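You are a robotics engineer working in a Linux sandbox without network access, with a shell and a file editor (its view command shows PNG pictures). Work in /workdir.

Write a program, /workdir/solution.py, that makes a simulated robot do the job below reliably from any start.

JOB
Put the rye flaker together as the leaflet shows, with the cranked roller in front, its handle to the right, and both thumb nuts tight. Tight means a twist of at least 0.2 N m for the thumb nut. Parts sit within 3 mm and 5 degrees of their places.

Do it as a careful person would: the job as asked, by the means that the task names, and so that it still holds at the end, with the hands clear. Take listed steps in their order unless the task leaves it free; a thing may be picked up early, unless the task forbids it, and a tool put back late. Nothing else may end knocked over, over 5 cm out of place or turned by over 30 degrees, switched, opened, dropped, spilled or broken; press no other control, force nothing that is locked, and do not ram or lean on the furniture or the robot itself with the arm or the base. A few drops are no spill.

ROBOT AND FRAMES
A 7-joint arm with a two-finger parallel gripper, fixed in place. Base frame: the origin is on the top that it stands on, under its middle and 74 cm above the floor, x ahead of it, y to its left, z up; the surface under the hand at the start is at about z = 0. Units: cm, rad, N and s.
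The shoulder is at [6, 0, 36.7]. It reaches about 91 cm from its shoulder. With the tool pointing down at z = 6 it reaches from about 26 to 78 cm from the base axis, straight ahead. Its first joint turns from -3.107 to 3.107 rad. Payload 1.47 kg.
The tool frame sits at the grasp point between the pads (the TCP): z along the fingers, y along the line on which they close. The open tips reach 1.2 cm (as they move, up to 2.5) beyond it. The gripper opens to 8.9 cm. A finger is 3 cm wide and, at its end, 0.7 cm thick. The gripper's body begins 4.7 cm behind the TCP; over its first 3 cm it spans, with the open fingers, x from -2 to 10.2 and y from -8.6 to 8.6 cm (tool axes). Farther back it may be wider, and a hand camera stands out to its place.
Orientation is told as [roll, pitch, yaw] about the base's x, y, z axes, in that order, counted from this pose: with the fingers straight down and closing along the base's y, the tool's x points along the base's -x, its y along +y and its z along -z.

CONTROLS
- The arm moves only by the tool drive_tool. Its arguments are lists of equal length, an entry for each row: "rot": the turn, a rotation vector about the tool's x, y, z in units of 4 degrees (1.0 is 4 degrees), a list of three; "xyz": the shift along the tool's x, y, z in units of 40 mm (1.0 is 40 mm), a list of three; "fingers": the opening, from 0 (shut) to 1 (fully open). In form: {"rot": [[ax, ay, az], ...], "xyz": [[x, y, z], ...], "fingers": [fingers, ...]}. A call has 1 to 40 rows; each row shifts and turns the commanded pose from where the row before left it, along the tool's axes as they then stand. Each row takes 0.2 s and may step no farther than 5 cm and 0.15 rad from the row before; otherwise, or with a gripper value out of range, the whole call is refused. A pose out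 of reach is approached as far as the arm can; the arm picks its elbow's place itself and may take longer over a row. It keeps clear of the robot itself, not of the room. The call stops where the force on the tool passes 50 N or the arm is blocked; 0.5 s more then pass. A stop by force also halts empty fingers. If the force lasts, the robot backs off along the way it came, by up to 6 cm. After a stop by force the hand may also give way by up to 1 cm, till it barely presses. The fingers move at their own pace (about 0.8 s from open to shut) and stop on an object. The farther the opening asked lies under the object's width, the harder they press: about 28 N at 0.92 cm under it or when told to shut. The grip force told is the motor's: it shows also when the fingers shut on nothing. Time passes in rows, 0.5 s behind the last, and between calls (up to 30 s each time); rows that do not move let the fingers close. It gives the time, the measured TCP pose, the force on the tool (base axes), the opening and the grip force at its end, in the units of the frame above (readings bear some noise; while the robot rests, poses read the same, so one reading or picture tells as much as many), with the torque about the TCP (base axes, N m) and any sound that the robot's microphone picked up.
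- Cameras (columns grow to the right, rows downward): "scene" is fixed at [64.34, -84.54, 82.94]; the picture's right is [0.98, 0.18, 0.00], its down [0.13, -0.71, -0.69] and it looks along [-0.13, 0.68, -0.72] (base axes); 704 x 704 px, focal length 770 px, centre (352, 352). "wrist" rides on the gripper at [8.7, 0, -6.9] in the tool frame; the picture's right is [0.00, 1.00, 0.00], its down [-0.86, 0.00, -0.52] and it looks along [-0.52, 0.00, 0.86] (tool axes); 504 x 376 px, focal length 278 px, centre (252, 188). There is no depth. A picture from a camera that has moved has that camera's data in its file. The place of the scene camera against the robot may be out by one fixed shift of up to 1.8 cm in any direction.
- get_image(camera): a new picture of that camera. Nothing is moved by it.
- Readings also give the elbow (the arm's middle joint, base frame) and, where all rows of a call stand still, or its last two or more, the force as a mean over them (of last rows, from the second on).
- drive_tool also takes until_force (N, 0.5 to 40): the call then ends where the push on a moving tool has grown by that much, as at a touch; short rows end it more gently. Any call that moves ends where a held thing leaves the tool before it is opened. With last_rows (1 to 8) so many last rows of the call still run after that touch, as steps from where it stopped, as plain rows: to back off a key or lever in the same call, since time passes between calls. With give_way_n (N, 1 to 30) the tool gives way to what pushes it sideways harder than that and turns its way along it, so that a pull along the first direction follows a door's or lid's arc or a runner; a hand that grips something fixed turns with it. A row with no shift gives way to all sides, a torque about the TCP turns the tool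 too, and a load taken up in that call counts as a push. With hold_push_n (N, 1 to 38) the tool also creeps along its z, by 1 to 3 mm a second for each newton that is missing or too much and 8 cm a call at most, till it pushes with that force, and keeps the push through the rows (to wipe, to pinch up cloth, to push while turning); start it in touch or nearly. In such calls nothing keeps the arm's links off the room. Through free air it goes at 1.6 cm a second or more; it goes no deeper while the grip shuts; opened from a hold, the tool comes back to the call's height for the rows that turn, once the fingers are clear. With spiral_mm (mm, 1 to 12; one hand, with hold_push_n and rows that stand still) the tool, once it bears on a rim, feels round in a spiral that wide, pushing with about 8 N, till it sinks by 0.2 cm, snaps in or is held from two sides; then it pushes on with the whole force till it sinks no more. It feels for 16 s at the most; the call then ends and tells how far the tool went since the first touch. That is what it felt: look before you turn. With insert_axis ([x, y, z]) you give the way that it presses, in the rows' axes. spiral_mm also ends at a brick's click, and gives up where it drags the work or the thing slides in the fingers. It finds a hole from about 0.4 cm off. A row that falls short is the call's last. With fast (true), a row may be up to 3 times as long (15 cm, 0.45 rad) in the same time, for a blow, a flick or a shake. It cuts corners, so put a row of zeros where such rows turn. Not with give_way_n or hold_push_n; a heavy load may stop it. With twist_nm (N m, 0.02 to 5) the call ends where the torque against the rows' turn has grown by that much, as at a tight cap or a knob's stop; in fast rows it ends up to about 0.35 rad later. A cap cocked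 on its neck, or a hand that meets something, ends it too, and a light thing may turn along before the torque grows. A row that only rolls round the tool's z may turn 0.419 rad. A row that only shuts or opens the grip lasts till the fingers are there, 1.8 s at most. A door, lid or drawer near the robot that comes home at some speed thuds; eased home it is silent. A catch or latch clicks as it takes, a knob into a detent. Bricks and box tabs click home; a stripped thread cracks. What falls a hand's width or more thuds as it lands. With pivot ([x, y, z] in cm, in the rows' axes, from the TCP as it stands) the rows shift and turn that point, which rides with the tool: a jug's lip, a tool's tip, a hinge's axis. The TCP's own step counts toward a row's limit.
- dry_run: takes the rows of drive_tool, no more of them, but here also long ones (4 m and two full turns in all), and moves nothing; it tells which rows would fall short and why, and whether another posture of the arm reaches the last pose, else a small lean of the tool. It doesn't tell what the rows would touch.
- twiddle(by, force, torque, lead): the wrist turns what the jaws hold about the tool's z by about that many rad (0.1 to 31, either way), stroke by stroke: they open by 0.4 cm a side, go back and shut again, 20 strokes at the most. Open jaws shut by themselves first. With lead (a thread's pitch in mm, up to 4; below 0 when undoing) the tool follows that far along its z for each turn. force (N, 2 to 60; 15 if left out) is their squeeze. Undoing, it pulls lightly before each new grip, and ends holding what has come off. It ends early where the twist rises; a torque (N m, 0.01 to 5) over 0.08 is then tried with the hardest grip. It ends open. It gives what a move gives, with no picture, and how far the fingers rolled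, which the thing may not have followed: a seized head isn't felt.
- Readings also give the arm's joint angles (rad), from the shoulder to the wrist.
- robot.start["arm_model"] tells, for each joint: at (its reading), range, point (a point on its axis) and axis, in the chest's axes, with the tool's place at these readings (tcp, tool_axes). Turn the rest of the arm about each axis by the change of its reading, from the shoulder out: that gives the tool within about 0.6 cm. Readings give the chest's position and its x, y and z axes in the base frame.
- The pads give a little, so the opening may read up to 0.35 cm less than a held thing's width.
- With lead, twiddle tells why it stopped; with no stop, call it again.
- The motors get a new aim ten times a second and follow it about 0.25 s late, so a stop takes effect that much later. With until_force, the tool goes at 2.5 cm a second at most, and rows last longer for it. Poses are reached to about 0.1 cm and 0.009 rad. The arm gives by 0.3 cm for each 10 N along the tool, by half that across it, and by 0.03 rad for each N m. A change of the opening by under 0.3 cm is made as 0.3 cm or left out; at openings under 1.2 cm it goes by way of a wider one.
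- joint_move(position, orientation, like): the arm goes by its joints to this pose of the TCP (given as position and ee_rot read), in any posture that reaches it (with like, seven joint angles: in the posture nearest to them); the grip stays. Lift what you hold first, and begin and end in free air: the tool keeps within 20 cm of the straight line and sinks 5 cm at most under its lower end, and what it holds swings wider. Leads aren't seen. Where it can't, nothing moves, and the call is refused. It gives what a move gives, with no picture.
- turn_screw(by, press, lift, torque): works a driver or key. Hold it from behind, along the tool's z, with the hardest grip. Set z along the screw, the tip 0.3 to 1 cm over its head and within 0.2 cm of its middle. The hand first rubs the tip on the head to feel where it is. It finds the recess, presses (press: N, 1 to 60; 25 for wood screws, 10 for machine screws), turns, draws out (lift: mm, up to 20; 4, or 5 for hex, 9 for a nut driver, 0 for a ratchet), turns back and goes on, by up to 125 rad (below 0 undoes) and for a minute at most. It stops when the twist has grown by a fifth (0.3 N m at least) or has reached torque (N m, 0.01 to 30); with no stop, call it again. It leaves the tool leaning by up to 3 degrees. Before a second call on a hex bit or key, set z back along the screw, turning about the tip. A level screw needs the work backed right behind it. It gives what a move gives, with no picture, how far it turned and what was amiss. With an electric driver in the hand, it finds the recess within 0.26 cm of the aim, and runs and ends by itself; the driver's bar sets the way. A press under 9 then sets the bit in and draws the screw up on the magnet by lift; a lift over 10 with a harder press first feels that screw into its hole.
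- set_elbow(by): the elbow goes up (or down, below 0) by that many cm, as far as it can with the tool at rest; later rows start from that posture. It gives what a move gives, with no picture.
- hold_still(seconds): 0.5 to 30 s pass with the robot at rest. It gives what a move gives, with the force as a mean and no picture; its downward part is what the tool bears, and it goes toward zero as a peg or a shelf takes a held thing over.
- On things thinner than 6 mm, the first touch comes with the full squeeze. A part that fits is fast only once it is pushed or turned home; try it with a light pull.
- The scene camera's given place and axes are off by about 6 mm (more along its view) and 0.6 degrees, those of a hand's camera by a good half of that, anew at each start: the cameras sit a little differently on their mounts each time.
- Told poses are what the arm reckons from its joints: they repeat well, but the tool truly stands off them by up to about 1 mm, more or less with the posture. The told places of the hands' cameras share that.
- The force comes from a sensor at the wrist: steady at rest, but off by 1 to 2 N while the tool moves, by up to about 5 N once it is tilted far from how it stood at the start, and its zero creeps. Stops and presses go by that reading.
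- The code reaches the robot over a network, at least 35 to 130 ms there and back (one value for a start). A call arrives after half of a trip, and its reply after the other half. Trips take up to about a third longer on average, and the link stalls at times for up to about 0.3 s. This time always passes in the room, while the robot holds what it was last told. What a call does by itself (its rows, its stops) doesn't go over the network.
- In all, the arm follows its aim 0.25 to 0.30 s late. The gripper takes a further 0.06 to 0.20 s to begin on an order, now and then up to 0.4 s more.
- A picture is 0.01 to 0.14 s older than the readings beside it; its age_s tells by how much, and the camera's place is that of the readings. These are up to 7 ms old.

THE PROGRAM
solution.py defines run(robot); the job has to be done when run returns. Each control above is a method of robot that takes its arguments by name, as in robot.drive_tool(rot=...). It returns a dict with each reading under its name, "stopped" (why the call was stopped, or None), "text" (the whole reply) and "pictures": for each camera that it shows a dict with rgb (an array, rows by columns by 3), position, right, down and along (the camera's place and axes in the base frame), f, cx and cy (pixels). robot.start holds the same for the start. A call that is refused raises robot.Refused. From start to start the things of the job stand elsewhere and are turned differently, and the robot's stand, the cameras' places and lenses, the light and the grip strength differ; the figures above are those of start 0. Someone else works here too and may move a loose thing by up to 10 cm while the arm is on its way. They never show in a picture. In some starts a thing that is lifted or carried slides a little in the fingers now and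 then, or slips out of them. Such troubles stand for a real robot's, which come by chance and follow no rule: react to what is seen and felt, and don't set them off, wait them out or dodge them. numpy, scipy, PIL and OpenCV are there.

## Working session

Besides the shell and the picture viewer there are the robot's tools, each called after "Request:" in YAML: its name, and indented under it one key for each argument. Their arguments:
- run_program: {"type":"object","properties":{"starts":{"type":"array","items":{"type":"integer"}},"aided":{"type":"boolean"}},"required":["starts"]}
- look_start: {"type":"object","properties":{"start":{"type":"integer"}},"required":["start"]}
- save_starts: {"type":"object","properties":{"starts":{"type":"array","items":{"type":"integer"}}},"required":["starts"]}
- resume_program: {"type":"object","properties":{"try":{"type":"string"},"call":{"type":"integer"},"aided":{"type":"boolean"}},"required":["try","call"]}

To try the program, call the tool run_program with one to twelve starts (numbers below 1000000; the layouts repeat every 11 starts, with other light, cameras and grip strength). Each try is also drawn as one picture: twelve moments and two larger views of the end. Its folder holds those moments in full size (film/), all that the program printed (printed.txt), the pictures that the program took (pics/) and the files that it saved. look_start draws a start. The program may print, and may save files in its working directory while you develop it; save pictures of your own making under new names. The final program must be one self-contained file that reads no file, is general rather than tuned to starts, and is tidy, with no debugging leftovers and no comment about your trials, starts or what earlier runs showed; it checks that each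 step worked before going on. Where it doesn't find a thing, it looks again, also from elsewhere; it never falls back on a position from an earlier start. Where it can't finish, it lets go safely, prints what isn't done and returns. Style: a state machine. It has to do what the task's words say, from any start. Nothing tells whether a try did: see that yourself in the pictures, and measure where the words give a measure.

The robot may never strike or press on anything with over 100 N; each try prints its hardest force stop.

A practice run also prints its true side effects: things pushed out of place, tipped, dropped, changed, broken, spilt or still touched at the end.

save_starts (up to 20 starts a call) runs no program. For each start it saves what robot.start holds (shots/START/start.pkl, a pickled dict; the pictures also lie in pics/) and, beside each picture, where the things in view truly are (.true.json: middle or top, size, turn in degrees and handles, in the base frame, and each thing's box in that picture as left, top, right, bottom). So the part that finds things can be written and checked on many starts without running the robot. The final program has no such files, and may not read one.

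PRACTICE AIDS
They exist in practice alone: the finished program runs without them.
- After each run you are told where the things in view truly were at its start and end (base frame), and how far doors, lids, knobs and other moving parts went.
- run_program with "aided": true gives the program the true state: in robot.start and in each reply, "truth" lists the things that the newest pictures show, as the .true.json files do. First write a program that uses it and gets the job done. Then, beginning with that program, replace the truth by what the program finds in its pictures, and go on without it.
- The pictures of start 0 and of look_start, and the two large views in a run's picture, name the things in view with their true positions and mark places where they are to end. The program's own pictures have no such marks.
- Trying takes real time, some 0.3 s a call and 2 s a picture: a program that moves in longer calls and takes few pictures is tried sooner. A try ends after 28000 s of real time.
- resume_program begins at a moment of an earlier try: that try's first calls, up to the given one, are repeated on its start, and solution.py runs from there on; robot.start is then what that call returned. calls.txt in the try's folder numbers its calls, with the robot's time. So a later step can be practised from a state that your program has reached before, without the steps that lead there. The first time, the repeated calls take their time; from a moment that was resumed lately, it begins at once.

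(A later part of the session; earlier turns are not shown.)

```bash
cd /workdir; cat src/i_eyes.py; grep -v SWEEP runs/047_start93/log.txt | sed -n 45,140p | cut -c1-200
```

```text
# ---------------------------------------------------------------- finding and measuring

# Rings of pictures round the arm: radius, spacing and offset. The later ones fill the gaps of the first.
SCANS = (((30, 0.7, 0.0), (66, 0.42, 0.0)), ((48, 0.6, 0.3), (80, 0.35, 0.2)), ((20, 0.8, 0.4), (58, 0.4, 0.1)))
SLANTS = (0.1, 0.3, 0.5, 0.7, 0.9)  # pitches of the hand for a look from the side
SEARCH_ORDER = ("plate", "catcher", "hopper", "cranked roller", "plain roller", "bearing", "panel", "keeper", "nut")


class Eyes:
    """Keeps the world up to date from the hand camera's pictures."""

    def __init__(self, hand):
        self.hand, self.world = hand, hand.world
        self.views = []  # the pictures taken since something was last moved
        self.scans = itertools.cycle(SCANS)

    def scan(self):
        """Take pictures of the whole table from high up."""
        hand, world = self.hand, self.world
        targets = [tuple(placed(spin(2, a), (radius, 0, 0)) + world.joints.shoulder * (1, 1, 0))
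                   for radius, spacing, first in next(self.scans) for a in np.arange(first - 2.8, 2.8, spacing)]
        while on_table := [target for target in targets if world.inside_rim(target) > 2]:
            target = min(on_table, key=lambda at: np.linalg.norm(at - hand.arm.tool[:3, 3]))
            targets.remove(target)
            for view in hand.look_at(np.array(target), 46.0):
                self.views.append(view)
                world.add_table(view)

    def look_round(self, at, distance, turns):
        for turn in turns:
            self.views += self.hand.look_at(at, distance, turns=(turn, turn - 0.5, turn + 0.5), pitches=SLANTS)

    def spot_leaflet(self):
        """Its foot covers a wide patch of the table, whose top shows before it and to both sides."""
        world, tried, starts = self.world, [], []
        under = [(x, y, 0) for x in np.linspace(-18, 18, 9) for y in (3, 7, 11)]
        beside = [(x, -2, 0) for x in np.linspace(-20, 20, 11)] + [(s * 23, y, 0) for s in SIDES for y in (0, 4, 8)]
        cells = world.cells()
        cells = cells[(np.abs(world.covered(cells) - 1) < 0.8) & (np.linalg.norm(cells, axis=1) > 25)]
        for yaw in np.arange(0, 2 * PI, 0.07):
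            foot, around = (cells[:, None] + placed(spin(2, yaw), points) for points in (under, beside))
            hidden = (world.covered(foot) > 1.5) & (world.inside_rim(foot) > 0)
            merit = hidden.mean(1) * (world.covered(around) < 1.5).mean(1)
            tried += [(merit[k], yaw, *cells[k, :2]) for k in np.argsort(merit)[-3:]]
        for _, yaw, x, y in sorted(tried, reverse=True):
            T = upright(x, y, yaw)
            if len(starts) < 8 and all(gap(T, U)[0] > 3 or gap(T, U)[1] > 0.15 for U in starts):
                starts.append(T)
        T, _ = self.fit_leaflet(starts)
        T, score = self.fit_leaflet([T @ pose((x, y, 0)) for x in (0, -4, 4) for y in (0, -2.5)])
        if score > DOUBTFUL:
            world.things.append(Thing("leaflet", T))
            world.square_walls()

    def fit_leaflet(self, starts):
        """The best fit of its lower edges from these poses on; the score counts both edges and colour."""
        shape, outlines = SHAPES["leaflet"], [view.silhouette for view in self.views]
        fits = [fit(shape, fit(shape, T, outlines, slack=5.0)[0], outlines, slack=2.0) for T in starts]
        return best_of((T, np.sqrt(edges * coloured("leaflet", T, self.views, ()))) for T, edges in fits)

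    def calibrate(self, frame, views):
        """Fit the camera's mount to pictures of the frame from all sides. False if they don't agree."""
        mount = self.hand.mount
        for start in sorted(itertools.product((0, -0.6, 0.6), repeat=3), key=np.linalg.norm):
            mount[:], T = pose(start), frame.T
            for slack in (0.9, 0.6, 0.3):
                T, score = fit(frame.shape, T, views, slack=slack, calibrate=True)
            if score > 0.7:
                frame.T = T
                return True
        mount[:] = np.eye(4)
        return False

    def search(self, kind, cells, ways, views, but=()):
        return Search(kind, views, self.world.shapes(but)).among(cells, ways)

    def spot(self, kind, cells):
        """Add an upright thing to the world if the pictures show one; a doubtful one is seen from closer."""
        T, score = self.search(kind, cells, [np.eye(4)], self.views)
        if DOUBTFUL < score < 0.68:
            middle = placed(T, SHAPES[kind].middle)
            self.look_round(middle, 30.0, (-0.9, 0.9))
            T, score = self.search(kind, self.world.cells(middle, 4.0), [np.eye(4)], self.views)
        if score > LIKELY:
            self.world.things.append(Thing(kind, same_way(kind, T, T, self.views, self.world.shapes())))
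        return score > LIKELY

    def spot_fallen(self, kind, cells):
        """The same for a part that may lie in any way, on the table or on other things."""
        world, shape, tried = self.world, SHAPES[kind], []
        T, score = self.search(kind, cells, lies(kind), self.views)
        on_table = [placed(T, shape.middle)] if score > DOUBTFUL else []
        for at in itertools.chain(on_table, Hunt(kind, self.views, world.things).places(cells)):
            if all(np.linalg.norm(at - other) > shape.radius for other in tried):
                tried.append(at)
                self.look_round(at, 30.0, (-0.9, 0.9))
                if thing := self.make_out(kind, at):
                    world.things.append(thing)
                    return True
        return False

    def make_out(self, kind, at):
        """The fallen part that the nearest pictures show at this place, or None."""
        views = sorted(self.views, key=lambda view: np.linalg.norm(view.eye - at) + 99 * ~view.sees(at[None])[0])[:5]
        shape, others = SHAPES[kind], self.world.shapes()
        flat, score = self.search(kind, self.world.cells(at, 4.0), lies(kind), views)
        free, merit = Hunt(kind, views, self.world.things).near(at)
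        rival = max(evidence(shape, flat, views, others), 0) if score > LIKELY else 0
        propped = merit > LIKELY and evidence(shape, free, views, others) > 1.2 * rival + 20
        if not propped and score < LIKELY:
            return None
        T = free if propped else flat
        thing = Thing(kind, same_way(kind, T, rim_up(T, views) if kind == "catcher" else T, views, others))
        thing.fallen, thing.propped = True, propped
        return thing

    def spot_riders(self, carrier, fallen):
        """Which of its parts a carrier holds in which slot; one that has fallen may only seem to be there."""
        world = self.world
        search = Search(carrier.kind, self.views, world.shapes([carrier]))
        T, score = search.likeliest([search.settle(carrier.T, 1.0), search.near(carrier.at, np.eye(4))])
        if score > LIKELY:
            world.move(carrier, closest_turn(carrier.kind, T, carrier.T))
        for kind in CARRIED[carrier.kind][0]:
            others, shifts = world.shapes(), (0, -1, 1, -2, 2, -3, 3) if kind == "panel" else (0,)
            slots = [slot @ pose((x, 0, 0)) for slot in world.free_slots(carrier) for x in shifts]
            slots = [T for T in slots if kind in world.missing() and marked(kind, T, self.views, others)]
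            if slots:
                T, score = best_of(fit_in_slot(SHAPES[kind], T, self.views, others) for T in slots)
                if score > (LIKELY if kind in fallen else 0.35) and coloured(kind, T, self.views, others) > 0.4:
                    world.things.append(Thing(kind, T, carrier))

    def spot_parts(self, cells, fallen):
        """Find the missing parts; `fallen` names the kinds that may lie in any way."""
        world = self.world
        for kind, (kinds, _) in CARRIED.items():
            if set(kinds) & set(world.missing()) and (world.one(kind) or self.spot(kind, cells)):
                self.spot_riders(world.one(kind), fallen)
        for kind in SEARCH_ORDER:
            if kind in fallen or kind not in CARRIER:
                while kind in world.missing() and (self.spot_fallen if kind in fallen else self.spot)(kind, cells):
                    pass

    def measure(self, thing, view):
        """Bring a thing's pose up to date; False if it is not there."""
        world = self.world
        if thing.carrier:
            if not self.measure(thing.carrier, view):
                return False
            thing.T, score = fit_in_slot(thing.shape, thing.T, [view], world.shapes([thing]))
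            return score > 0.4 and coloured(thing.kind, thing.T, [view], world.shapes([thing])) > 0.3
        if thing.propped:
            thing.T, _ = fit(thing.shape, thing.T, [view], world.shapes([thing]), 0.4, IN_SEAT, pose(thing.middle))
            return likeness(thing.kind, thing.T, [view], world.shapes([thing])) > DOUBTFUL
        if thing.kind == "frame" and self.measure_frame(view):
            return True
        search = Search(thing.kind, [view], world.shapes([thing]))
        ways = lies(thing.kind) if thing.fallen else [np.eye(4)]
        middle = thing.middle * (1, 1, 0)
        T, score = search.likeliest([search.settle(thing.T, 0.5)] + [search.near(middle, lie) for lie in ways])
        if score < SURE:
            T, score = best_of([(T, score), self.search(thing.kind, world.cells(middle, 13.0), ways, [view], [thing])])
        found = score > LIKELY
        if not found:  # the search is blind where other things stand behind this one
            T, _ = fit(thing.shape, thing.T, [view], search.others, 0.5)
            found = likeness(thing.kind, T, [view], search.others) > SURE
        if found:
            world.move(thing, same_way(thing.kind, T, thing.T, [view], search.others))
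        return found

    def measure_frame(self, view):
        """Refine the frame's pose if the picture shows enough of it; False if it is not there."""
        frame = self.world.one("frame")
        others = self.world.shapes([frame])
        shown = len(visible_edges(frame.shape, frame.T, view, others)[0])
        T, score = fit(frame.shape, frame.T, [view], others, 0.35)
        if shown < 250:
            return shown < 60 or score > 0.3
        if score > 0.45:
            self.world.move(frame, T)
        return score > 0.45

    def still_there(self, thing, view):
        T, score = fit(thing.shape, thing.T, [view], self.world.shapes([thing]), 0.4, IN_SEAT)
        return score > 0.35 and gap(T, thing.T)[0] < 0.5

    def notice_changes(self, view, but):
        """Follow the other things that have been moved out of this picture's places. True if there are any."""
        world, changed = self.world, False
        for thing in [thing for thing in world.things if thing not in but and not thing.carrier]:
            if view.sees(thing.middle[None])[0] and thing.kind != "leaflet":
                search = Search(thing.kind, [view], world.shapes([thing, *world.riders(thing)]))
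                if search.has_gone(thing.T) and not self.still_there(thing, view):
                    changed = True
                    if not self.measure(thing, view) and thing.kind != "frame":
                        self.hand.lose(thing, thing.middle)
        return changed

    def in_seat(self, thing, step, views):
        """Whether a part sits in its seat; if not, it gets the pose in which it is seen, or is lost."""
        frame, others = self.world.one("frame"), self.world.shapes([thing])
        out, most = (-frame.T[:3, 1], 10.0) if step.kind == "catcher" else (UP, 3.5)
        seat = closest_turn(thing.kind, frame.T @ pose(step.seat), thing.T)
        fits = [fit(thing.shape, shifted(seat, far * out), views, others, 0.3, IN_SEAT)
                for far in np.arange(0, most, 0.6)]
        T, score = best_of([(fits[0][0], fits[0][1] + 0.08)] + fits[1:])
        T = same_way(thing.kind, T, seat, views, others)
        far, angle = gap(T, seat)
        if score < 0.4:
            self.hand.lose(thing, seat[:3, 3])
            return False
        swings = thing.kind in ("cranked roller", "plain roller", "nut")
        seated = far < 0.35 and (angle < 0.07 or swings)
        thing.T = seat if seated else T
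        return seated
    fit leaflet score 0.22 d [ 0.24 -0.13  0.  ] r [ 0.   -0.   -0.92]
    fit leaflet score 0.17 d [ 3.01 -1.53 -0.  ] r [ 0.   -0.   12.84]
    fit leaflet score 0.19 d [0.59 0.24 0.  ] r [ 0.   -0.    1.22]
    fit leaflet score 0.08 d [ 0.62 -1.42 -0.  ] r [-0.   -0.   -3.22]
    fit leaflet score 0.10 d [ 0.69 -0.7  -0.  ] r [-0.   -0.   -2.16]
    fit leaflet score 0.08 d [ 1.87 -1.1  -0.  ] r [-0.   -0.   10.06]
    fit leaflet score 0.08 d [0.37 0.21 0.  ] r [-0.    0.    1.29]
    fit leaflet score 0.07 d [-0.87 -0.64 -0.  ] r [ 0.   -0.   -6.56]
    fit leaflet score 0.11 d [-0.82  0.    0.  ] r [-0.   -0.   -0.31]
    fit leaflet score 0.06 d [-4.   -1.07 -0.  ] r [ 0.    0.   -4.29]
    fit leaflet score 0.08 d [-0.64 -0.02  0.  ] r [ 0.    0.   -1.78]
    fit leaflet score 0.59 d [-0.    0.02  0.  ] r [0.  0.  0.1]
    fit leaflet score 0.58 d [ 0.   -0.02  0.  ] r [ 0.   0.  -0.1]
    fit leaflet score 0.16 d [-0.43  1.58 -0.  ] r [ 0.   -0.   -4.12]
    fit leaflet score 0.54 d [ 0.39  0.89 -0.  ] r [0.   0.   3.85]
    fit leaflet score 0.59 d [3.99 0.02 0.  ] r [ 0.   -0.    0.09]
    fit leaflet score 0.58 d [ 0.01 -0.02  0.  ] r [ 0.    0.   -0.09]
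    fit leaflet score 0.17 d [ 0.29 -0.75 -0.  ] r [-0.  -0.   6.8]
    fit leaflet score 0.20 d [-0.43 -0.02  0.  ] r [-0.    0.    2.42]
    fit leaflet score 0.59 d [-4.    0.02  0.  ] r [0.   0.   0.09]
    fit leaflet score 0.58 d [-0.   -0.02  0.  ] r [ 0.    0.   -0.09]
    fit leaflet score 0.14 d [-0.19  0.01 -0.  ] r [-0.    0.   -2.64]
    fit leaflet score 0.17 d [ 0.25  0.69 -0.  ] r [ 0.    0.   -2.95]
    among frame 0.66 [ 33.07 -39.94  -0.02] up 1.00
   cpu 16.7
== calibrate None None
38 drive 1  t 57.5 [ 36.2  -25.4   35.36] F [0.2 0.2 0. ] w 8.88 0.0 q   
39 joint 0  t 61.0 [ 32.25 -39.72  20.05] F [ 0.1  0.4 -0.4] w 8.88 0.0 q [-0.9  0.2 -0.1  2.2  0.   0.8  2.4]  
40 picture 11
41 drive 1  t 62.0 [ 32.25 -39.71  20.05] F [ 0.3  0.4 -0.4] w 8.88 0.0 q   
42 joint 0  t 64.7 [ 32.91 -40.74  20.02] F [ 0.   0.5 -0.3] w 8.88 0.1 q [-1.   0.2  0.   2.1  0.   0.8  0.8]  
43 picture 12
44 drive 1  t 65.6 [ 32.9  -40.73  20.02] F [ 0.   0.3 -0.4] w 8.88 0.1 q   
45 joint 0  t 68.4 [ 33.9  -40.09  20.02] F [ 0.1  0.3 -0.5] w 8.88 0.1 q [-1.   0.2 -0.   2.1  0.   0.8 -0.8]  
46 picture 13
47 drive 1  t 69.3 [ 33.9  -40.09  20.03] F [ 0.1  0.4 -0.5] w 8.88 0.1 q   
48 joint 0  t 72.1 [ 33.16 -39.11  20.  ] F [ 0.   0.2 -0.2] w 8.88 0.1 q [-1.   0.2  0.1  2.2 -0.   0.8 -2.4]  
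49 picture 14
    fit frame score 0.36 d [-0.17  0.03 -0.  ] r [ 0.   -0.   -0.01]
    fit frame score 0.36 d [ 0.   -0.02  0.  ] r [-0.04 -0.01  0.16]
    fit frame score 0.36 d [ 0.01 -0.01  0.  ] r [-0.04  0.01 -0.02]
    fit frame score 0.33 d [-0.24  0.08 -0.  ] r [-0.02 -0.01  0.23]
    fit frame score 0.37 d [-0.08  0.08  0.  ] r [-0.03  0.02 -0.42]
    fit frame score 0.42 d [0.01 0.03 0.  ] r [-0.02  0.01 -0.1 ]
    fit frame score 0.50 d [-0.24  0.02 -0.  ] r [ 0.01 -0.01 -0.25]
    fit frame score 0.50 d [ 0.01 -0.   -0.  ] r [-0.01  0.    0.01]
    fit frame score 0.50 d [ 0. -0. -0.] r [-0.    0.   -0.01]
    fit frame score 0.45 d [-0.26  0.09 -0.  ] r [-0.03  0.04 -0.3 ]
    fit frame score 0.45 d [-0.01 -0.01 -0.  ] r [-0.02  0.04  0.01]
    fit frame score 0.45 d [ 0.01 -0.03 -0.  ] r [0.01 0.03 0.02]
    fit frame score 0.44 d [-0.08 -0.12  0.  ] r [-0.07  0.04 -0.27]
    fit frame score 0.49 d [-0.12  0.11  0.  ] r [-0.04  0.04 -0.02]
    fit frame score 0.50 d [-0.04  0.01  0.  ] r [ 0.02 -0.02  0.04]
    fit frame score 0.27 d [-0.07 -0.06 -0.  ] r [-0.03 -0.02 -0.3 ]
    fit frame score 0.30 d [ 0.02 -0.07  0.  ] r [0.   0.01 0.21]
    fit frame score 0.32 d [ 0.05 -0.02  0.  ] r [0.01 0.02 0.06]
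    fit frame score 0.52 d [-0.44  0.28  0.  ] r [-0.07  0.1  -0.35]
    fit frame score 0.55 d [-0.08  0.06  0.  ] r [-0.08  0.06  0.03]
    fit frame score 0.55 d [-0.   -0.01 -0.  ] r [-0.06  0.05  0.01]
    fit frame score 0.45 d [-0.25  0.06  0.  ] r [-0.01  0.04 -0.26]
    fit frame score 0.45 d [-0.01  0.01 -0.  ] r [-0.02  0.04 -0.02]
    fit frame score 0.46 d [ 0.01 -0.03  0.  ] r [0.01 0.02 0.02]
    fit frame score 0.42 d [-0.27  0.1  -0.  ] r [-0.03  0.02 -0.  ]
    fit frame score 0.46 d [-0.07  0.06 -0.  ] r [-0.05  0.05 -0.19]
    fit frame score 0.46 d [-0.01  0.   -0.  ] r [-0.04  0.05  0.02]
    fit frame score 0.50 d [-0.21  0.01  0.  ] r [-0.02 -0.01 -0.27]
    fit frame score 0.50 d [-0.01  0.    0.  ] r [-0.    0.    0.03]
    fit frame score 0.50 d [ 0. -0. -0.] r [ 0.   -0.   -0.01]
    fit frame score 0.48 d [-0.   -0.21 -0.  ] r [-0.    0.03 -0.27]
    fit frame score 0.48 d [ 0.   -0.01 -0.  ] r [ 0.    0.02 -0.  ]
    fit frame score 0.48 d [-0.  0. -0.] r [ 0.01  0.01 -0.  ]
    fit frame score 0.34 d [ 0.07 -0.01 -0.  ] r [ 0.   -0.04 -0.41]
    fit frame score 0.34 d [ 0.01  0.01 -0.  ] r [-0.01 -0.02  0.14]
    fit frame score 0.34 d [ 0. -0.  0.] r [-0.01 -0.02 -0.  ]
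    fit frame score 0.25 d [ 0.01  0.05 -0.  ] r [ 0.   -0.04  0.04]
    fit frame score 0.31 d [-0.01 -0.17 -0.  ] r [-0.01  0.01 -0.19]
    fit frame score 0.33 d [ 0.04 -0.06  0.  ] r [ 0.01  0.02 -0.1 ]
    fit frame score 0.40 d [ 0.02 -0.09 -0.  ] r [-0.04  0.03 -0.22]
    fit frame score 0.42 d [ 0.01 -0.05 -0.  ] r [-0.02  0.03  0.05]
    fit frame score 0.44 d [-0.01 -0.07 -0.  ] r [-0.02  0.01  0.07]
    fit frame score 0.26 d [-0.03 -0.02  0.  ] r [-0.03 -0.01  0.23]
    fit frame score 0.36 d [-0.04 -0.1   0.  ] r [-0.02 -0.03 -0.79]
    fit frame score 0.40 d [ 0.01 -0.06  0.  ] r [ 0.04 -0.03 -0.08]
    fit frame score 0.31 d [-0.32  0.22 -0.  ] r [-0.01  0.02 -0.67]
    fit frame score 0.41 d [-0.18  0.17 -0.  ] r [-0.03 -0.   -0.5 ]
    fit frame score 0.41 d [ 0.   -0.01 -0.  ] r [-0.01 -0.01  0.27]
    fit frame score 0.52 d [-0.43  0.27 -0.  ] r [-0.07  0.11 -0.38]
    fit frame score 0.55 d [-0.09  0.07  0.  ] r [-0.08  0.06  0.06]
    fit frame score 0.55 d [-0.   -0.01 -0.  ] r [-0.06  0.05  0.01]
    fit frame score 0.43 d [-0.38  0.23 -0.  ] r [-0.03  0.03 -0.14]
    fit frame score 0.52 d [-0.05  0.06  0.  ] r [-0.04 -0.07 -0.17]
    fit frame score 0.52 d [ 0.01 -0.02  0.  ] r [-0.   -0.03  0.05]
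    fit frame score 0.47 d [-0.2   0.04  0.  ] r [-0.07  0.08 -0.35]
    fit frame score 0.50 d [-0.04 -0.03  0.  ] r [ 0.   -0.01  0.03]
    fit frame score 0.50 d [ 0. -0.  0.] r [ 0.01 -0.02 -0.02]
    fit frame score 0.42 d [ 0.03 -0.13  0.  ] r [-0.02  0.03 -0.17]
```

```bash
cd /workdir; cat src/d_vision.py; cat w/L.py; cat w/show.py; ls runs/047_start93
```

```text
# ---------------------------------------------------------------- pictures and edge fitting

# Ranges of warmth, greenness and brightness, each against the table's.
PAINTS = {
    "table": ((-0.14, 0.12), (-0.05, 0.05), (-0.9, 0.6)),
    "black": ((0.1, 0.58), (-0.1, 0.05), (-9, -0.1)),
    "pale": ((0.22, 0.64), (-0.08, 0.04), (-0.5, 9)),
    "wood": ((0.65, 1.35), (-0.02, 0.11), (-1.0, 9)),
    "bronze": ((0.5, 9), (0.085, 0.4), (-9, 9)),
    "green": ((0.1, 0.75), (0.12, 9), (-9, 9)),
    "copper": ((0.4, 9), (-9, -0.025), (-9, 9)),
    "red": ((0.3, 9), (-9, -0.07), (-9, 9)),
    "blue": ((-9, 0.12), (-9, -0.035), (-9, 9)),
}
GLARE = {"pale": (240, 225, 0), "bronze": (240, 225, 0), "copper": (240, 0, 0)}  # shine hides the colour from here on


class View:
    """A picture and its camera. mount (a pose) corrects the told place of a hand camera."""

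    def __init__(self, picture, mount=None, blockers=()):
        self.rgb = np.asarray(picture["rgb"], np.uint8)
        axes = np.array([picture["right"], picture["down"], picture["along"]], float).T
        self.told = pose(picture["position"], Rotation.from_matrix(axes).as_matrix())
        self.mount = np.eye(4) if mount is None else mount
        self.f = float(picture["f"])
        self.centre = np.array([picture["cx"], picture["cy"]], float) - 0.5
        self.size = np.array(self.rgb.shape[1::-1])
        self.blockers = list(blockers)
        root = np.sqrt(self.rgb.astype(np.float32) / 255)
        grey = root.mean(2, keepdims=True)
        colour = cv2.GaussianBlur(root - grey, (0, 0), 0.8)
        self.tones = cv2.GaussianBlur(grey, (0, 0), 0.5)[..., None] + 2.0 * colour

    @property
    def camera(self):
        return self.told @ self.mount

    @property
    def eye(self):
        return self.camera[:3, 3]

    def colours(self):
        logs = np.log(cv2.GaussianBlur(self.rgb.astype(np.float32), (0, 0), 0.7) + 8)
        colours = logs @ np.float32([[1, -1 / 2, 1 / 3], [0, 1, 1 / 3], [-1, -1 / 2, 1 / 3]])
        warmth = colours[..., 0]
        return colours - np.median(colours[warmth < np.percentile(warmth, 5) + 0.1], axis=0)

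    def paint(self, name):
        low, high = np.array(PAINTS[name]).T
        glare = np.all(self.rgb > GLARE.get(name, 255), axis=2)
        return (cv2.inRange(self.colours, low, high) > 0) | glare

    def table_points(self):
        """Places where the table's top shows."""
        patches = ndimage.label(ndimage.binary_opening(self.paint("table"), iterations=3))[0]
        large = np.bincount(patches.ravel()) > 1500
        large[0] = False
        return self.on_level(np.argwhere(large[patches][::4, ::4])[:, ::-1] * 4, 0)[:, :2]

    def silhouette(self):
        """The same view with no edges in it but those of the table's colour."""
        view = copy.copy(self)
        view.tones = cv2.GaussianBlur(np.float32(self.paint("table")), (0, 0), 1.0)[..., None]
        return view

    def uncovered(self, others):
        """The pixels that show neither the hand nor the others."""
        mask = np.zeros(self.rgb.shape[:2], np.uint8)
        for shape, T in self.blockers + list(others):
            for solid in shape.solids:
                corners = placed(T, solid.corners)
                if np.any((corners - self.eye) @ self.camera[:3, 2] > 1):
                    outline = cv2.convexHull(np.clip(self.project(corners), -1e4, 1e4).astype(np.int32))
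                    cv2.fillConvexPoly(mask, outline, 1)
        mask[[0, -1]] = mask[:, [0, -1]] = 1
        return cv2.dilate(mask, np.ones((5, 5))) == 0

    def project(self, points):
        q = placed(inverse(self.camera), points)
        return self.centre + self.f * q[..., :2] / np.maximum(q[..., 2:], 1e-3)

    def within(self, pixels, margin=0):
        return np.all((pixels >= margin) & (pixels <= self.size - 1 - margin), axis=-1)

    def rays(self, pixels):
        q = np.concatenate([(pixels - self.centre) / self.f, np.ones_like(pixels[..., :1])], -1)
        return q @ self.camera[:3, :3].T

    def on_level(self, pixels, z):
        rays = self.rays(np.asarray(pixels, float))
        return self.eye + rays * (z - self.eye[2]) / np.minimum(rays[..., 2:], -1e-3)

    def sees(self, points, others=(), grown=0.15):
        """Which points are in the picture and hidden neither by the hand nor by the others."""
        seen = self.within(self.project(points), 4)
        for shape, T in self.blockers + list(others):
            back = inverse(T)
            eye, local = placed(back, self.eye), placed(back, points)
            way = local - eye
            t = np.clip(way @ (shape.middle - eye) / np.sum(way * way, 1), 0, 1)
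            near = seen & (np.linalg.norm(eye + t[:, None] * way - shape.middle, axis=1) < shape.radius + 0.5)
            if near.any():
                seen[near] = shape.crossing(eye, local[near], grown) >= 1
        return seen


def pick(image, pixels):
    """The image's values at places between its pixels."""
    flat = pixels.reshape(-1, 2).astype(np.float32)
    count = len(flat)
    flat = np.vstack([flat, np.zeros((1024 - count % 1024, 2), np.float32)]).reshape(-1, 1024, 2)
    values = cv2.remap(image, flat, None, cv2.INTER_LINEAR, borderMode=cv2.BORDER_REPLICATE)
    return values.reshape((-1,) + image.shape[2:])[:count].reshape(pixels.shape[:-1] + image.shape[2:])


def visible_edges(shape, T, view, others=()):
    """The edge points (in the shape's own axes) that the view shows, with their tangents."""
    eye = placed(inverse(T), view.eye)
    points, tangents = shape.edges(eye)
    way = points - eye
    far = np.linalg.norm(way, axis=1)
    keep = np.abs(np.sum(way * tangents, 1)) < 0.94 * far
    keep &= view.within(view.project(placed(T, points)), 4)
    keep[keep] = shape.crossing(eye, points[keep], -0.004) >= 1 - 0.01 / far[keep]
    keep[keep] = view.sees(placed(T, points[keep]), others)
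    return points[keep], tangents[keep]


def find_edges(view, points, tangents, reach):
    """Look across the expected edges. Gives their normals, where they are found, and how clearly."""
    pixels = view.project(points)
    along = view.project(points + 0.01 * tangents) - pixels
    along /= np.linalg.norm(along, axis=1, keepdims=True) + 1e-9
    normals = along[:, ::-1] * (1, -1)
    steps = np.arange(-np.ceil(reach) - 1.5, np.ceil(reach) + 1.51, 0.5)
    grid = pixels[:, None] + steps[:, None] * normals[:, None]
    profile = sum(pick(view.tones, grid + k * along[:, None]) for k in (-1.2, 0, 1.2)) / 3
    slope = np.linalg.norm(profile[:, 2:] - profile[:, :-2], axis=2)
    before, here, after, steps = slope[:, :-2], slope[:, 1:-1], slope[:, 2:], steps[2:-2]
    merit = np.sqrt(here) * ((here >= before) & (here > after)) * np.exp(-(steps / reach) ** 2)
    rows, best = np.arange(len(points)), merit.argmax(1)
    b, h, a = before[rows, best], here[rows, best], after[rows, best]
    offset = steps[best] + np.clip(0.25 * (b - a) / (b - 2 * h + a - 1e-9), -0.25, 0.25)
    clear = np.clip((h - 0.015) / 0.05, 0, 1) * (merit[rows, best] > 0)
    return normals, pixels + offset[:, None] * normals, clear


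DOUBTFUL, LIKELY, SURE = 0.42, 0.58, 0.74  # scores of a search

# How far a thing may be off, along and about x, y and z.
ON_TABLE = (3.0, 3.0, 0.02, 0.001, 0.001, 0.5)
ANYHOW = (1.0, 1.0, 0.5, 0.2, 0.2, 0.3)
IN_SLOT = (0.3, 0.05, 0.02, 0.001, 0.001, 0.005)
IN_SEAT = (0.2, 0.2, 0.2, 0.03, 0.03, 0.03)
IN_HAND = (0.3, 0.04, 0.1, 0.005, 0.04, 0.005)
SAGGED = (0.001, 0.001, 0.3, 0.001, 0.001, 0.001)
SLIPPED = (0.3, 0.01, 0.5, 0.002, 0.1, 0.002)
MOUNT_PLAY = (0.3, 0.3, 0.3, 0.005, 0.005, 0.005)


def nudged(T, twist):
    return T @ pose(twist[:3], turned(twist[3:]))


def fit(shape, T, views, others=(), slack=0.6, play=ON_TABLE, about=None, calibrate=False):
    """Move a shape till its edges lie on those in the pictures.

    slack: how far from their places the edges are looked for at first.
    play: how far it may be off along and about the axes of the pose `about` (upright if left out).
    With calibrate the camera's mount is fitted too. Gives the pose and the share of edges found.
    """
    about = pose(T[:3, 3]) if about is None else about
    rest = inverse(about) @ T
    stiff = 1 / np.r_[play, MOUNT_PLAY if calibrate else np.full(6, 1e-6)] ** 2
    total, mount = np.zeros(12), views[0].mount
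    start = mount.copy()
    for share in (1.0, 0.8, 0.55, 0.35, 0.2, 0.0):
        found = []
        for view in views:
            points, tangents = visible_edges(shape, T, view, others)
            if len(points):
                world = placed(T, points)
                reach = max(2.0, share * slack * view.f / np.linalg.norm(world.mean(0) - view.eye))
                found.append((view, points, reach) + find_edges(view, world, tangents @ T[:3, :3].T, reach))
        if not found:
            return T, 0.0
        for _ in range(3):
            H, g = np.diag(stiff), -stiff * total
            for view, points, reach, normals, targets, clear in found:
                world = placed(T, points)
                q = placed(inverse(view.camera), world)
                miss = np.sum(normals * (targets - view.project(world)), 1)
                pull = np.c_[normals, -np.sum(normals * q[:, :2], 1) / q[:, 2]] * view.f / q[:, 2:]
                own = pull @ view.camera[:3, :3].T @ about[:3, :3]
                J = np.hstack([own, np.cross(placed(inverse(about), world), own), -pull, np.cross(pull, q)])
                weight = 0.25 * clear / (1 + (miss / max(0.6, 0.3 * reach)) ** 2)
                H += J.T @ (J * weight[:, None])
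                g += J.T @ (weight * miss)
            total += np.linalg.solve(H, g)
            T = nudged(about, total[:6]) @ rest
            if calibrate:
                mount[:] = nudged(start, total[6:])
    return T, agreement(shape, T, views, others)


def tally(shape, T, views, others):
    """How many of a shape's edge points the pictures show in their place, and how many they should."""
    hits = count = 0
    for view in views:
        points, tangents = visible_edges(shape, T, view, others)
        if len(points):
            world = placed(T, points)
            allowed = max(1.3, 0.07 * view.f / np.linalg.norm(world - view.eye, axis=1).mean())
            normals, targets, clear = find_edges(view, world, tangents @ T[:3, :3].T, 2 * allowed)
            miss = np.sum(normals * (targets - view.project(world)), 1)
            hits += np.sum(clear * np.exp(-(miss / allowed) ** 4))
            count += len(points)
    return hits, count


def agreement(shape, T, views, others=()):
    hits, count = tally(shape, T, views, others)
    return hits / max(count, 30)


def traced(shape, T, view, others):
    """A copy of a placed shape whose edges are the ones that this picture shows on it."""
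    dx, dy = (cv2.Sobel(view.tones, -1, *order) for order in ((1, 0), (0, 1)))
    pixels = np.argwhere(cv2.Canny(np.int16(1000 * dx), np.int16(1000 * dy), 120, 200))[:, ::-1].astype(float)
    dx, dy = pick(dx, pixels), pick(dy, pixels)
    heading = np.arctan2(2 * np.sum(dx * dy, 1), np.sum(dx * dx - dy * dy, 1)) / 2
    tangents = np.c_[-np.sin(heading), np.cos(heading)] @ view.camera[:3, :2].T
    _, pixels, clear = find_edges(view, view.eye + view.rays(pixels), tangents, 1.0)
    far = shape.crossing(placed(inverse(T), view.eye), placed(inverse(T), view.eye + view.rays(pixels)), 0.1)
    points = view.eye + view.rays(pixels) * np.minimum(far, 99.0)[:, None]
    good = np.isfinite(far) & (clear > 0.5) & view.sees(points, others)
    across, along = (np.flatnonzero(good & ((np.abs(np.sin(heading)) > 0.5) == way)) for way in (True, False))
    keep = np.r_[across, along[::len(along) // (len(across) + 1) + 1]]  # edges across the picture tell of a slide
    found = copy.copy(shape)
    found.solids, found.points, found.tangents = [], placed(inverse(T), points[keep]), tangents[keep] @ T[:3, :3]
    return found


def best_of(fits):
    return max(fits, key=lambda found: found[1])


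def evidence(shape, T, views, others):
    """The edges that speak for a pose less those that speak against it."""
    hits, count = tally(shape, T, views, others)
    return 2 * hits - count


def likeliest(shape, fits, views, others):
    """The best of some fits; of those that are nearly as good, the one that accounts for most edges."""
    close = [found for found in fits if found[1] >= 0.85 * best_of(fits)[1]]
    return max(close, key=lambda found: evidence(shape, found[0], views, others))


def painted(paint, points, views, others):
    """The share of these points, where they are in sight, that show a colour."""
    shown = np.concatenate([pick(np.float32(view.paint(paint)), view.project(points[view.sees(points, others)]))
                            for view in views])
    return shown.sum() / (len(shown) + 3)


def coloured(kind, T, views, others):
    return painted(COLOURS[kind], placed(T, SHAPES[kind].filling), views, others)


def mark_points(kind):
    return circle(np.array(MARKS[kind][1]), UP, 0.4, 12)[0]


def marked(kind, T, views, others):
    """Whether a thing's mark, if it has one, shows where this pose has it."""
    return kind not in MARKS or painted(MARKS[kind][0], placed(T, mark_points(kind)), views, others) > 0.25


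def turned_over(T):
    """The catcher's pose with its top and bottom exchanged."""
    return T @ pose((0, 0, 3.4)) @ spin(1, PI)


def rim_up(T, views):
    """The catcher's outline is much the same upside down: its pose is turned over if its light rim shows on top."""
    over = turned_over(T)
    across = placed(over, [[(s * x, y, 3.4) for x in np.linspace(2.0, 3.0, 9)] for s in SIDES for y in range(-4, 5)])
    tones = np.vstack([pick(view.tones, view.project(across)).mean(2) for view in views])
    return over if T[2, 2] < -0.7 and np.median(tones.max(1) - tones[:, 0]) > 0.04 else T


def closest_turn(kind, T, like):
    """Of the poses in which the thing looks as at T, the one nearest to another."""
    count = 360 if kind == "nut" and abs(T[2, 2]) > 0.9 else min(TURNS[kind], 2)
    return min((T @ spin(2, 2 * PI * k / count) for k in range(count)), key=lambda U: gap(U, like)[1])


def same_way(kind, T, like, views, others):
    """The same for a pose that was just fitted. The catcher's box has like ends: only its knob tells them apart."""
    def merit(U):
        knob = painted(MARKS[kind][0], placed(U, mark_points(kind)), views, others)
        return 40 * knob + evidence(SHAPES[kind], U, views, others) + 6 * U[:3, 1] @ like[:3, 1]

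    if kind != "catcher":
        return closest_turn(kind, T, like)
    T = turned_over(T) if T[:3, 2] @ like[:3, 2] < -0.7 else T
    return max((T, T @ spin(2, PI)), key=merit)


def fit_in_slot(shape, T, views, others):
    """Fit a part that sits in a slot, or has come down a little askew on it."""
    askew, score = fit(shape, T, views, others, 0.8, IN_SEAT, T)
    return best_of([fit(shape, T, views, others, 0.4, IN_SLOT, T), (askew, score - 0.12)])


def likeness(kind, T, views, others):
    """A score for a pose that counts both edges and colour, whatever lies round the thing."""
    return np.sqrt(agreement(SHAPES[kind], T, views, others) * coloured(kind, T, views, others))


class Search:
    """Looks for a kind of thing in some views: first by its colour and outline, then by its edges."""

    def __init__(self, kind, views, others=()):
        self.kind, self.shape, self.others = kind, SHAPES[kind], list(others)
        self.layers = {}
        for view in views:
            table = view.paint("table")
            own = 0.3 * ~table + 0.7 * view.paint(COLOURS[kind])
            mark = view.paint(MARKS[kind][0]) if kind in MARKS else table
            layers = np.dstack([np.ones_like(own), own, table, mark]) * view.uncovered(others)[..., None]
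            self.layers[view] = layers.astype(np.float32)
        self.rim = 0.5 + 0.1 * self.shape.radius
        points = np.random.default_rng(0).uniform(self.shape.low - self.rim, self.shape.high + self.rim, (6000, 3))
        outside = self.shape.distance(points) / self.rim
        self.inner, self.outer = points[outside < 0][:60], points[(outside > 0.4) & (outside < 1)][:200]

    def best_views(self, T):
        """The few views that show most of a thing at this pose."""
        shown = {view: pick(layers, view.project(placed(T, self.inner)))[:, 0].mean() ** 2
                 / np.linalg.norm(view.eye - T[:3, 3]) for view, layers in self.layers.items()}
        return sorted(shown, key=shown.get)[-4:]

    def shares(self, views, points_for, shifts):
        """For each shift, the shares of the points that show the thing's colour, the table and the mark."""
        total = np.full((len(shifts), 4), (4.0, 0, 0, 0))
        for view in views:
            total += pick(self.layers[view], view.project(points_for(view) + shifts[:, None])).sum(1)
        return (total[:, 1:] / total[:, :1]).T

    def match(self, views, T, shifts=np.zeros((1, 3))):
        """How well the thing's colour lies inside its outline and the table's round it."""
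        def around(view):
            missed = np.isinf(self.shape.crossing(placed(inverse(T), view.eye), self.outer, 0.3 * self.rim))
            return placed(T, self.outer[missed])

        score = self.shares(views, lambda view: placed(T, self.inner), shifts)[0]
        score *= 0.3 + 0.7 * self.shares(views, around, shifts)[1]
        if self.kind in MARKS:
            spot = placed(T, mark_points(self.kind))
            score *= 0.65 + 0.5 * self.shares(views, lambda view: spot, shifts)[2]
        return score

    def has_gone(self, T):
        """Whether the table shows where the thing should be."""
        return self.shares(self.layers, lambda view: placed(T, self.inner), np.zeros((1, 3)))[1, 0] > 0.65

    def settle(self, T, slack, play=ON_TABLE):
        """Fit the edges from this pose on; the score counts both edges and colour."""
        views = self.best_views(T)
        T, edges = fit(self.shape, T, views, self.others, slack, play)
        return T, np.sqrt(edges * self.match(views, T)[0])

    def likeliest(self, fits):
        return likeliest(self.shape, fits, self.best_views(best_of(fits)[0]), self.others)

    def near(self, at, lie):
        """The best pose near a place, lying in this way, and its score."""
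        steps = np.linspace(-1, 1, 11) * (0.5 + 0.45 * self.shape.radius)
        shifts = np.array([(x, y, 0) for x in steps for y in steps])
        turns = TURNS[self.kind] if abs(lie[2, 2]) > 0.9 else 1
        views, tried = self.best_views(pose(at) @ lie), []
        for yaw in np.arange(0, 2 * PI / turns, self.rim / self.shape.radius):
            T = upright(at[0], at[1], yaw) @ lie
            scores = self.match(views, T, shifts)
            tried.append((scores.max(), yaw, shifted(T, shifts[scores.argmax()])))
        tried.sort(key=lambda t: -t[0])
        best, yaws = (tried[0][2], 0.0), []
        for score, yaw, T in tried:
            fresh = all(abs(wrap((yaw - y) * turns)) / turns > 0.6 for y in yaws)
            if score > max(0.25, 0.7 * tried[0][0]) and fresh and len(yaws) < 4:
                yaws.append(yaw)
                best = best_of([best, self.settle(T, 0.8 * self.rim)])
        return best

    def among(self, cells, ways):
        """The best pose, lying in one of these ways, at the cells that have most of the thing's colour."""
        cloud = np.array([placed(spin(2, 2.4 * k) @ ways[k % len(ways)], p) for k, p in enumerate(self.inner[:24])])
        ring = circle(np.zeros(3), UP, self.shape.radius + 2, 12)[0]
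        votes = self.shares(self.layers, lambda view: cloud, cells)[0]
        votes *= np.minimum(0.3 + self.shares(self.layers, lambda view: ring, cells)[1], 1)
        best = (np.eye(4), 0.0)
        for _ in range(5):
            if best[1] > SURE or votes.max() < 0.25:
                break
            at = cells[votes.argmax()]
            best = best_of([best, self.likeliest([self.near(at, lie) for lie in ways])])
            votes[np.linalg.norm(cells - at, axis=1) < self.shape.radius] = 0
        return best


class Hunt:
    """Looks for a fallen thing that may lie on or against others, in any turn.

    Its colour in the views carves out a hull in space. Poses are bred to fit into that hull, and the
    best of them are fitted by their edges.
    """

    def __init__(self, kind, views, things):
        self.kind, self.shape, self.views = kind, SHAPES[kind], views
        self.others = [(thing.shape, thing.T) for thing in things]
        alike = [(thing.shape, thing.T) for thing in things
                 if COLOURS[kind] in (COLOURS[thing.kind], {"frame": "black"}.get(thing.kind))]
        self.own = [np.float32(np.maximum(view.paint(COLOURS[kind]) & view.uncovered(alike),
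                                          0.6 * (~view.paint("table") & view.uncovered(self.others))))
                    for view in views]
        self.rng = np.random.default_rng(0)

    def carve(self, masks, low, high, step):
        """For each cell of a box, the share of the views onto it in which it shows on the mask."""
        grid = np.stack(np.meshgrid(*(np.arange(a, b, step) for a, b in zip(low, high)), indexing="ij"), -1)
        points = grid.reshape(-1, 3)
        pixels = [view.project(points) for view in self.views]
        shown = np.array([pick(mask, at) * view.within(at) for mask, view, at in zip(masks, self.views, pixels)])
        some, hull = shown.sum(0) > 1.1, np.zeros(len(points))
        seen = np.array([view.sees(points[some], self.others, 0.0) for view in self.views])
        hull[some] = ((shown[:, some] * seen).sum(0) / (seen.sum(0) + 0.5)) ** 2
        return hull.reshape(grid.shape[:3])

    def places(self, cells):
        """The three places over these cells that have most of the thing's colour."""
        low, high = cells.min(0) + 0.5 * UP, cells.max(0) + 17 * UP
        hull = ndimage.gaussian_filter(self.carve(self.own, low, high, 1.0), 0.2 * self.shape.radius, mode="constant")
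        over = np.round(cells - low)[:, :2].astype(int).clip(0, np.array(hull.shape[:2]) - 1)
        columns = hull[over[:, 0], over[:, 1]]
        for _ in range(3):
            k, z = np.unravel_index(columns.argmax(), columns.shape)
            yield cells[k] + (z + 0.5) * UP
            columns[np.linalg.norm(cells - cells[k], axis=1) < self.shape.radius + 2] = 0

    def breed(self, at):
        """Poses near this place that lie low and fill the hull well, the best first."""
        shape, radius, rng, count = self.shape, self.shape.radius, self.rng, 300
        step, low, high = radius / 16, np.maximum(at - 1.8 * radius, (-MAP, -MAP, 0)), at + 1.8 * radius
        hull, pivot = self.carve(self.own, low, high, step), shape.filling.mean(0)
        shell = rng.uniform(shape.low - 4 * step, shape.high + 4 * step, (3000, 3))
        shell = shell[np.abs(shape.distance(shell) - 3 * step) < step][:80]
        terms = [(1.0, hull, np.vstack([shape.filling, rng.permutation(shape.probes)[:60]])), (-0.55, hull, shell)]
        if self.kind in MARKS:
            masks = [np.float32(view.paint(MARKS[self.kind][0])) for view in self.views]
            terms.append((0.4, self.carve(masks, low, high, step), mark_points(self.kind)))
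        turns, shifts = Rotation.random(count, random_state=0).as_matrix(), np.tile(at, (count, 1))
        for blur in (3.0, 2.0, 1.2, 0.7):
            soft = [(w, ndimage.gaussian_filter(cells, blur, mode="constant"), body) for w, cells, body in terms]
            merit = np.full(count, -np.inf)
            for attempt in range(50):
                size = (attempt > 0) * blur * rng.exponential(0.6, (count, 1))
                R = Rotation.from_rotvec(0.1 * size * rng.normal(size=(count, 3))).as_matrix() @ turns
                t = np.clip(shifts + step * size * rng.normal(size=(count, 3)), low, high)
                fill = -0.05 * t[:, 2] / radius
                for weight, cells, body in soft:
                    places = (R @ (body - pivot).T + (t - low)[..., None]) / step
                    fill += weight * ndimage.map_coordinates(cells, places.transpose(1, 0, 2), order=1).mean(1)
                better = fill > merit
                turns[better], shifts[better], merit[better] = R[better], t[better], fill[better]
        return [pose(shifts[k], turns[k]) @ pose(-pivot) for k in np.argsort(-merit)]

    def settle(self, T):
        for slack in (0.15 * self.shape.radius, 0.4):
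            T, _ = fit(self.shape, T, self.views, self.others, slack, ANYHOW, pose(placed(T, self.shape.middle)))
        return right_way_up(self.kind, T), likeness(self.kind, T, self.views, self.others)

    def near(self, at):
        """The best pose near a place, and its score."""
        starts, filling = [], self.shape.filling
        for T in self.breed(at):
            fresh = all(self.shape.distance(placed(inverse(U) @ T, filling)).max() > 0.1 * self.shape.radius
                        for U in starts)
            if fresh and len(starts) < 8:
                starts.append(T)
        return likeliest(self.shape, [self.settle(T) for T in starts], self.views, self.others)
import os; os.environ['OPENBLAS_NUM_THREADS']='1'
import sys,glob,pickle,json,time; sys.path.insert(0,'/workdir/w')
from vw import load, mont
for f in sorted(glob.glob(os.environ.get('SRC','/workdir/src')+'/[a-z]_*.py')): exec(compile(open(f).read(),f,'exec'))
np.set_printoptions(precision=2,suppress=True,linewidth=170)
exec('def draw'+open('/workdir/w/dims.py').read().split('def draw')[1].split('def fitdims')[0])
def start(s): return pickle.load(open(f'/workdir/shots/{s}/start.pkl','rb'))
KIND={'flaker frame':'frame','enamel catcher':'catcher','bronze bearing':'bearing','black keeper':'keeper','green panel':'panel','cranked roller':'cranked roller','plain roller':'plain roller','top plate':'plate','copper hopper':'hopper','thumb nut':'nut','panel holder':'holder','roller rest':'rest','leaflet':'leaflet'}
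def true_pose(t):
    k=KIND.get(t['name']); 
    if k is None: return None,None
    c=np.array(t['centre'],float); T=upright(c[0],c[1],np.radians(t['yaw']),t['foot_top_z'][0])
    if k=='frame': T=T@pose((0,2.25,0))
    if k=='catcher': T=T@pose((0,1,0))
    if k=='leaflet': T=T@pose((0,-9.65,0))
    if 'roller' in k: T[:3,3]=t['handles'][0]
    return k,T
def truths(shots):
    d={}
    for p in shots:
        for t in p['truth'] or []: d[(t['name'],tuple(np.round(np.array(t['centre'])/2)))]=t
    return [true_pose(t) for t in d.values() if t['name'] in KIND]
def topview(items,F,ext=28,k=10,label=''):
    im=np.full((2*ext*k,2*ext*k,3),255,np.uint8); B=inverse(F)
    for g in range(-25,26,5):
        c=int((ext+g)*k); cv2.line(im,(c,0),(c,2*ext*k),(225,225,225)); cv2.line(im,(0,c),(2*ext*k,c),(225,225,225))
    for shape,T in items:
        for so in shape.solids:
            P=placed(B@T,so.corners)[:,:2]*(1,-1)
            cv2.polylines(im,[cv2.convexHull(((P+ext)*k).astype(np.int32))],True,(150,60,0),1)
    r=placed(B,(6,0,0))[:2]*(1,-1); cv2.line(im,(ext*k,ext*k),tuple(((r+ext)*k).astype(int)),(0,0,255))
    cv2.putText(im,label,(5,20),0,.7,(0,0,0),2); return im
def rebuild(run,i):
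    sh=load(run+'/'); p=sh[i]; st=pickle.load(open('/workdir/runs/%s/start.pkl'%run,'rb')); J=Joints(st); W=World(J); P=Planner(W)
    W.add_table(View(st['pictures']['scene']))
    for o in sh:
        if o['state'] in ('survey','gather','find'): W.add_table(View(o))
    W.things=[Thing(k,T) for k,T in p['things']]
    if W.one('leaflet'): W.square_walls()
    F=W.one('frame')
    for t in W.things:
        for c in W.things:
            if c.kind in CARRIED and t.kind in CARRIED[c.kind][0] and np.linalg.norm((t.at-c.at)[:2])<5: t.carrier=c
        if F and t is not F and any(s.kind==t.kind and np.linalg.norm(placed(F.T,s.seat)-t.at)<.5 for s in STEPS): t.carrier=F
    for s in STEPS:
        for t in W.things:
            if F and s.kind==t.kind and np.linalg.norm(placed(F.T,s.seat)-t.at)<.5: W.seated[s]=t
    return sh,J,W,P
def view(p):
    v=View(p,p['mount'].copy()); v.tool=v.told@inverse(HAND_CAMERA); v.blockers=[(finger_shape(p['width']),v.tool),(STAND,np.eye(4))]; return v
exec(open('/workdir/w/L.py').read())
# show.py run idx[,idx..] [k] [raw]
sh=load(sys.argv[1]+'/'); ims=[]
k=float(sys.argv[3]) if len(sys.argv)>3 else 1.5
for i in map(int,sys.argv[2].split(',')):
    p=sh[i]; v=View(p,p['mount'] if p['cam']=='wrist' else None)
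    tool=v.told@inverse(HAND_CAMERA); v.blockers=[(finger_shape(p['width']),tool)] if p['cam']=='wrist' else []
    items=[(SHAPES[a],T) for a,T in p['things']]
    if p['held']:
        H=tool@p['held'][1]; c=[j for j,(a,T) in enumerate(p['things']) if a==p['held'][0]]
        j=p.get('held_index',c[0]); items[j]=(items[j][0],H)
    im=cv2.resize(np.ascontiguousarray(v.rgb[:,:,::-1]),None,fx=k,fy=k,interpolation=cv2.INTER_CUBIC)
    if 'raw' not in sys.argv:
      for shape,T in items:
        P,_=visible_edges(shape,T,v,[o for o in items if o[1] is not T])
        for a in (v.project(placed(T,P))+.5)*k-.5: cv2.circle(im,(int(a[0]*8),int(a[1]*8)),6,(255,0,255),-1,cv2.LINE_AA,3)
    cv2.putText(im,'%d: %s'%(i,p['tag']),(3,14),0,.5,(0,255,255)); ims.append(im)
n=2 if k>1.1 else 3
while len(ims)%n and len(ims)>n: ims.append(ims[0]*0)
cv2.imwrite('/workdir/w/a.png',np.vstack([np.hstack(ims[i:i+n]) for i in range(0,len(ims),n)]))
calls.txt
film
film.png
log.txt
pics
printed.txt
shots.pkl
solution.py
start.pkl
```

```bash
cd /workdir; python3 w/show.py 047_start93 11,12,13,14 1.5; grep -n "among frame\|trouble\|^==" runs/047_start93/log.txt | head -60
```

```text
1:== rise None None
6:== survey None None
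79:    among frame 0.66 [ 33.07 -39.94  -0.02] up 1.00
81:== calibrate None None
181:>>> trouble: the frame does not look as it should
182:== recover None None
183:== rise None None
188:== survey None None
223:    among frame 0.42 [ 32.48 -40.48   0.01] up 1.00
225:>>> trouble: the frame was not found
226:== recover None None
227:== rise None None
232:== survey None None
297:    among frame 0.42 [ 32.48 -40.48   0.01] up 1.00
299:>>> trouble: the frame was not found
300:== recover None None
301:== rise None None
306:== survey None None
364:    among frame 0.42 [ 32.48 -40.48   0.01] up 1.00
366:>>> trouble: the frame was not found
367:== recover None None
368:== rise None None
373:== survey None None
408:    among frame 0.43 [ 13.92 -42.18   0.  ] up 1.00
410:== calibrate None None
511:>>> trouble: the frame does not look as it should
512:== recover None None
513:== rise None None
518:== survey None None
566:    among frame 0.42 [ 32.48 -40.48   0.01] up 1.00
568:>>> trouble: the frame was not found
569:== recover None None
570:== rise None None
575:== survey None None
622:    among frame 0.42 [ 32.48 -40.48   0.01] up 1.00
624:>>> trouble: the frame was not found
625:== recover None None
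626:== give_up None None
```

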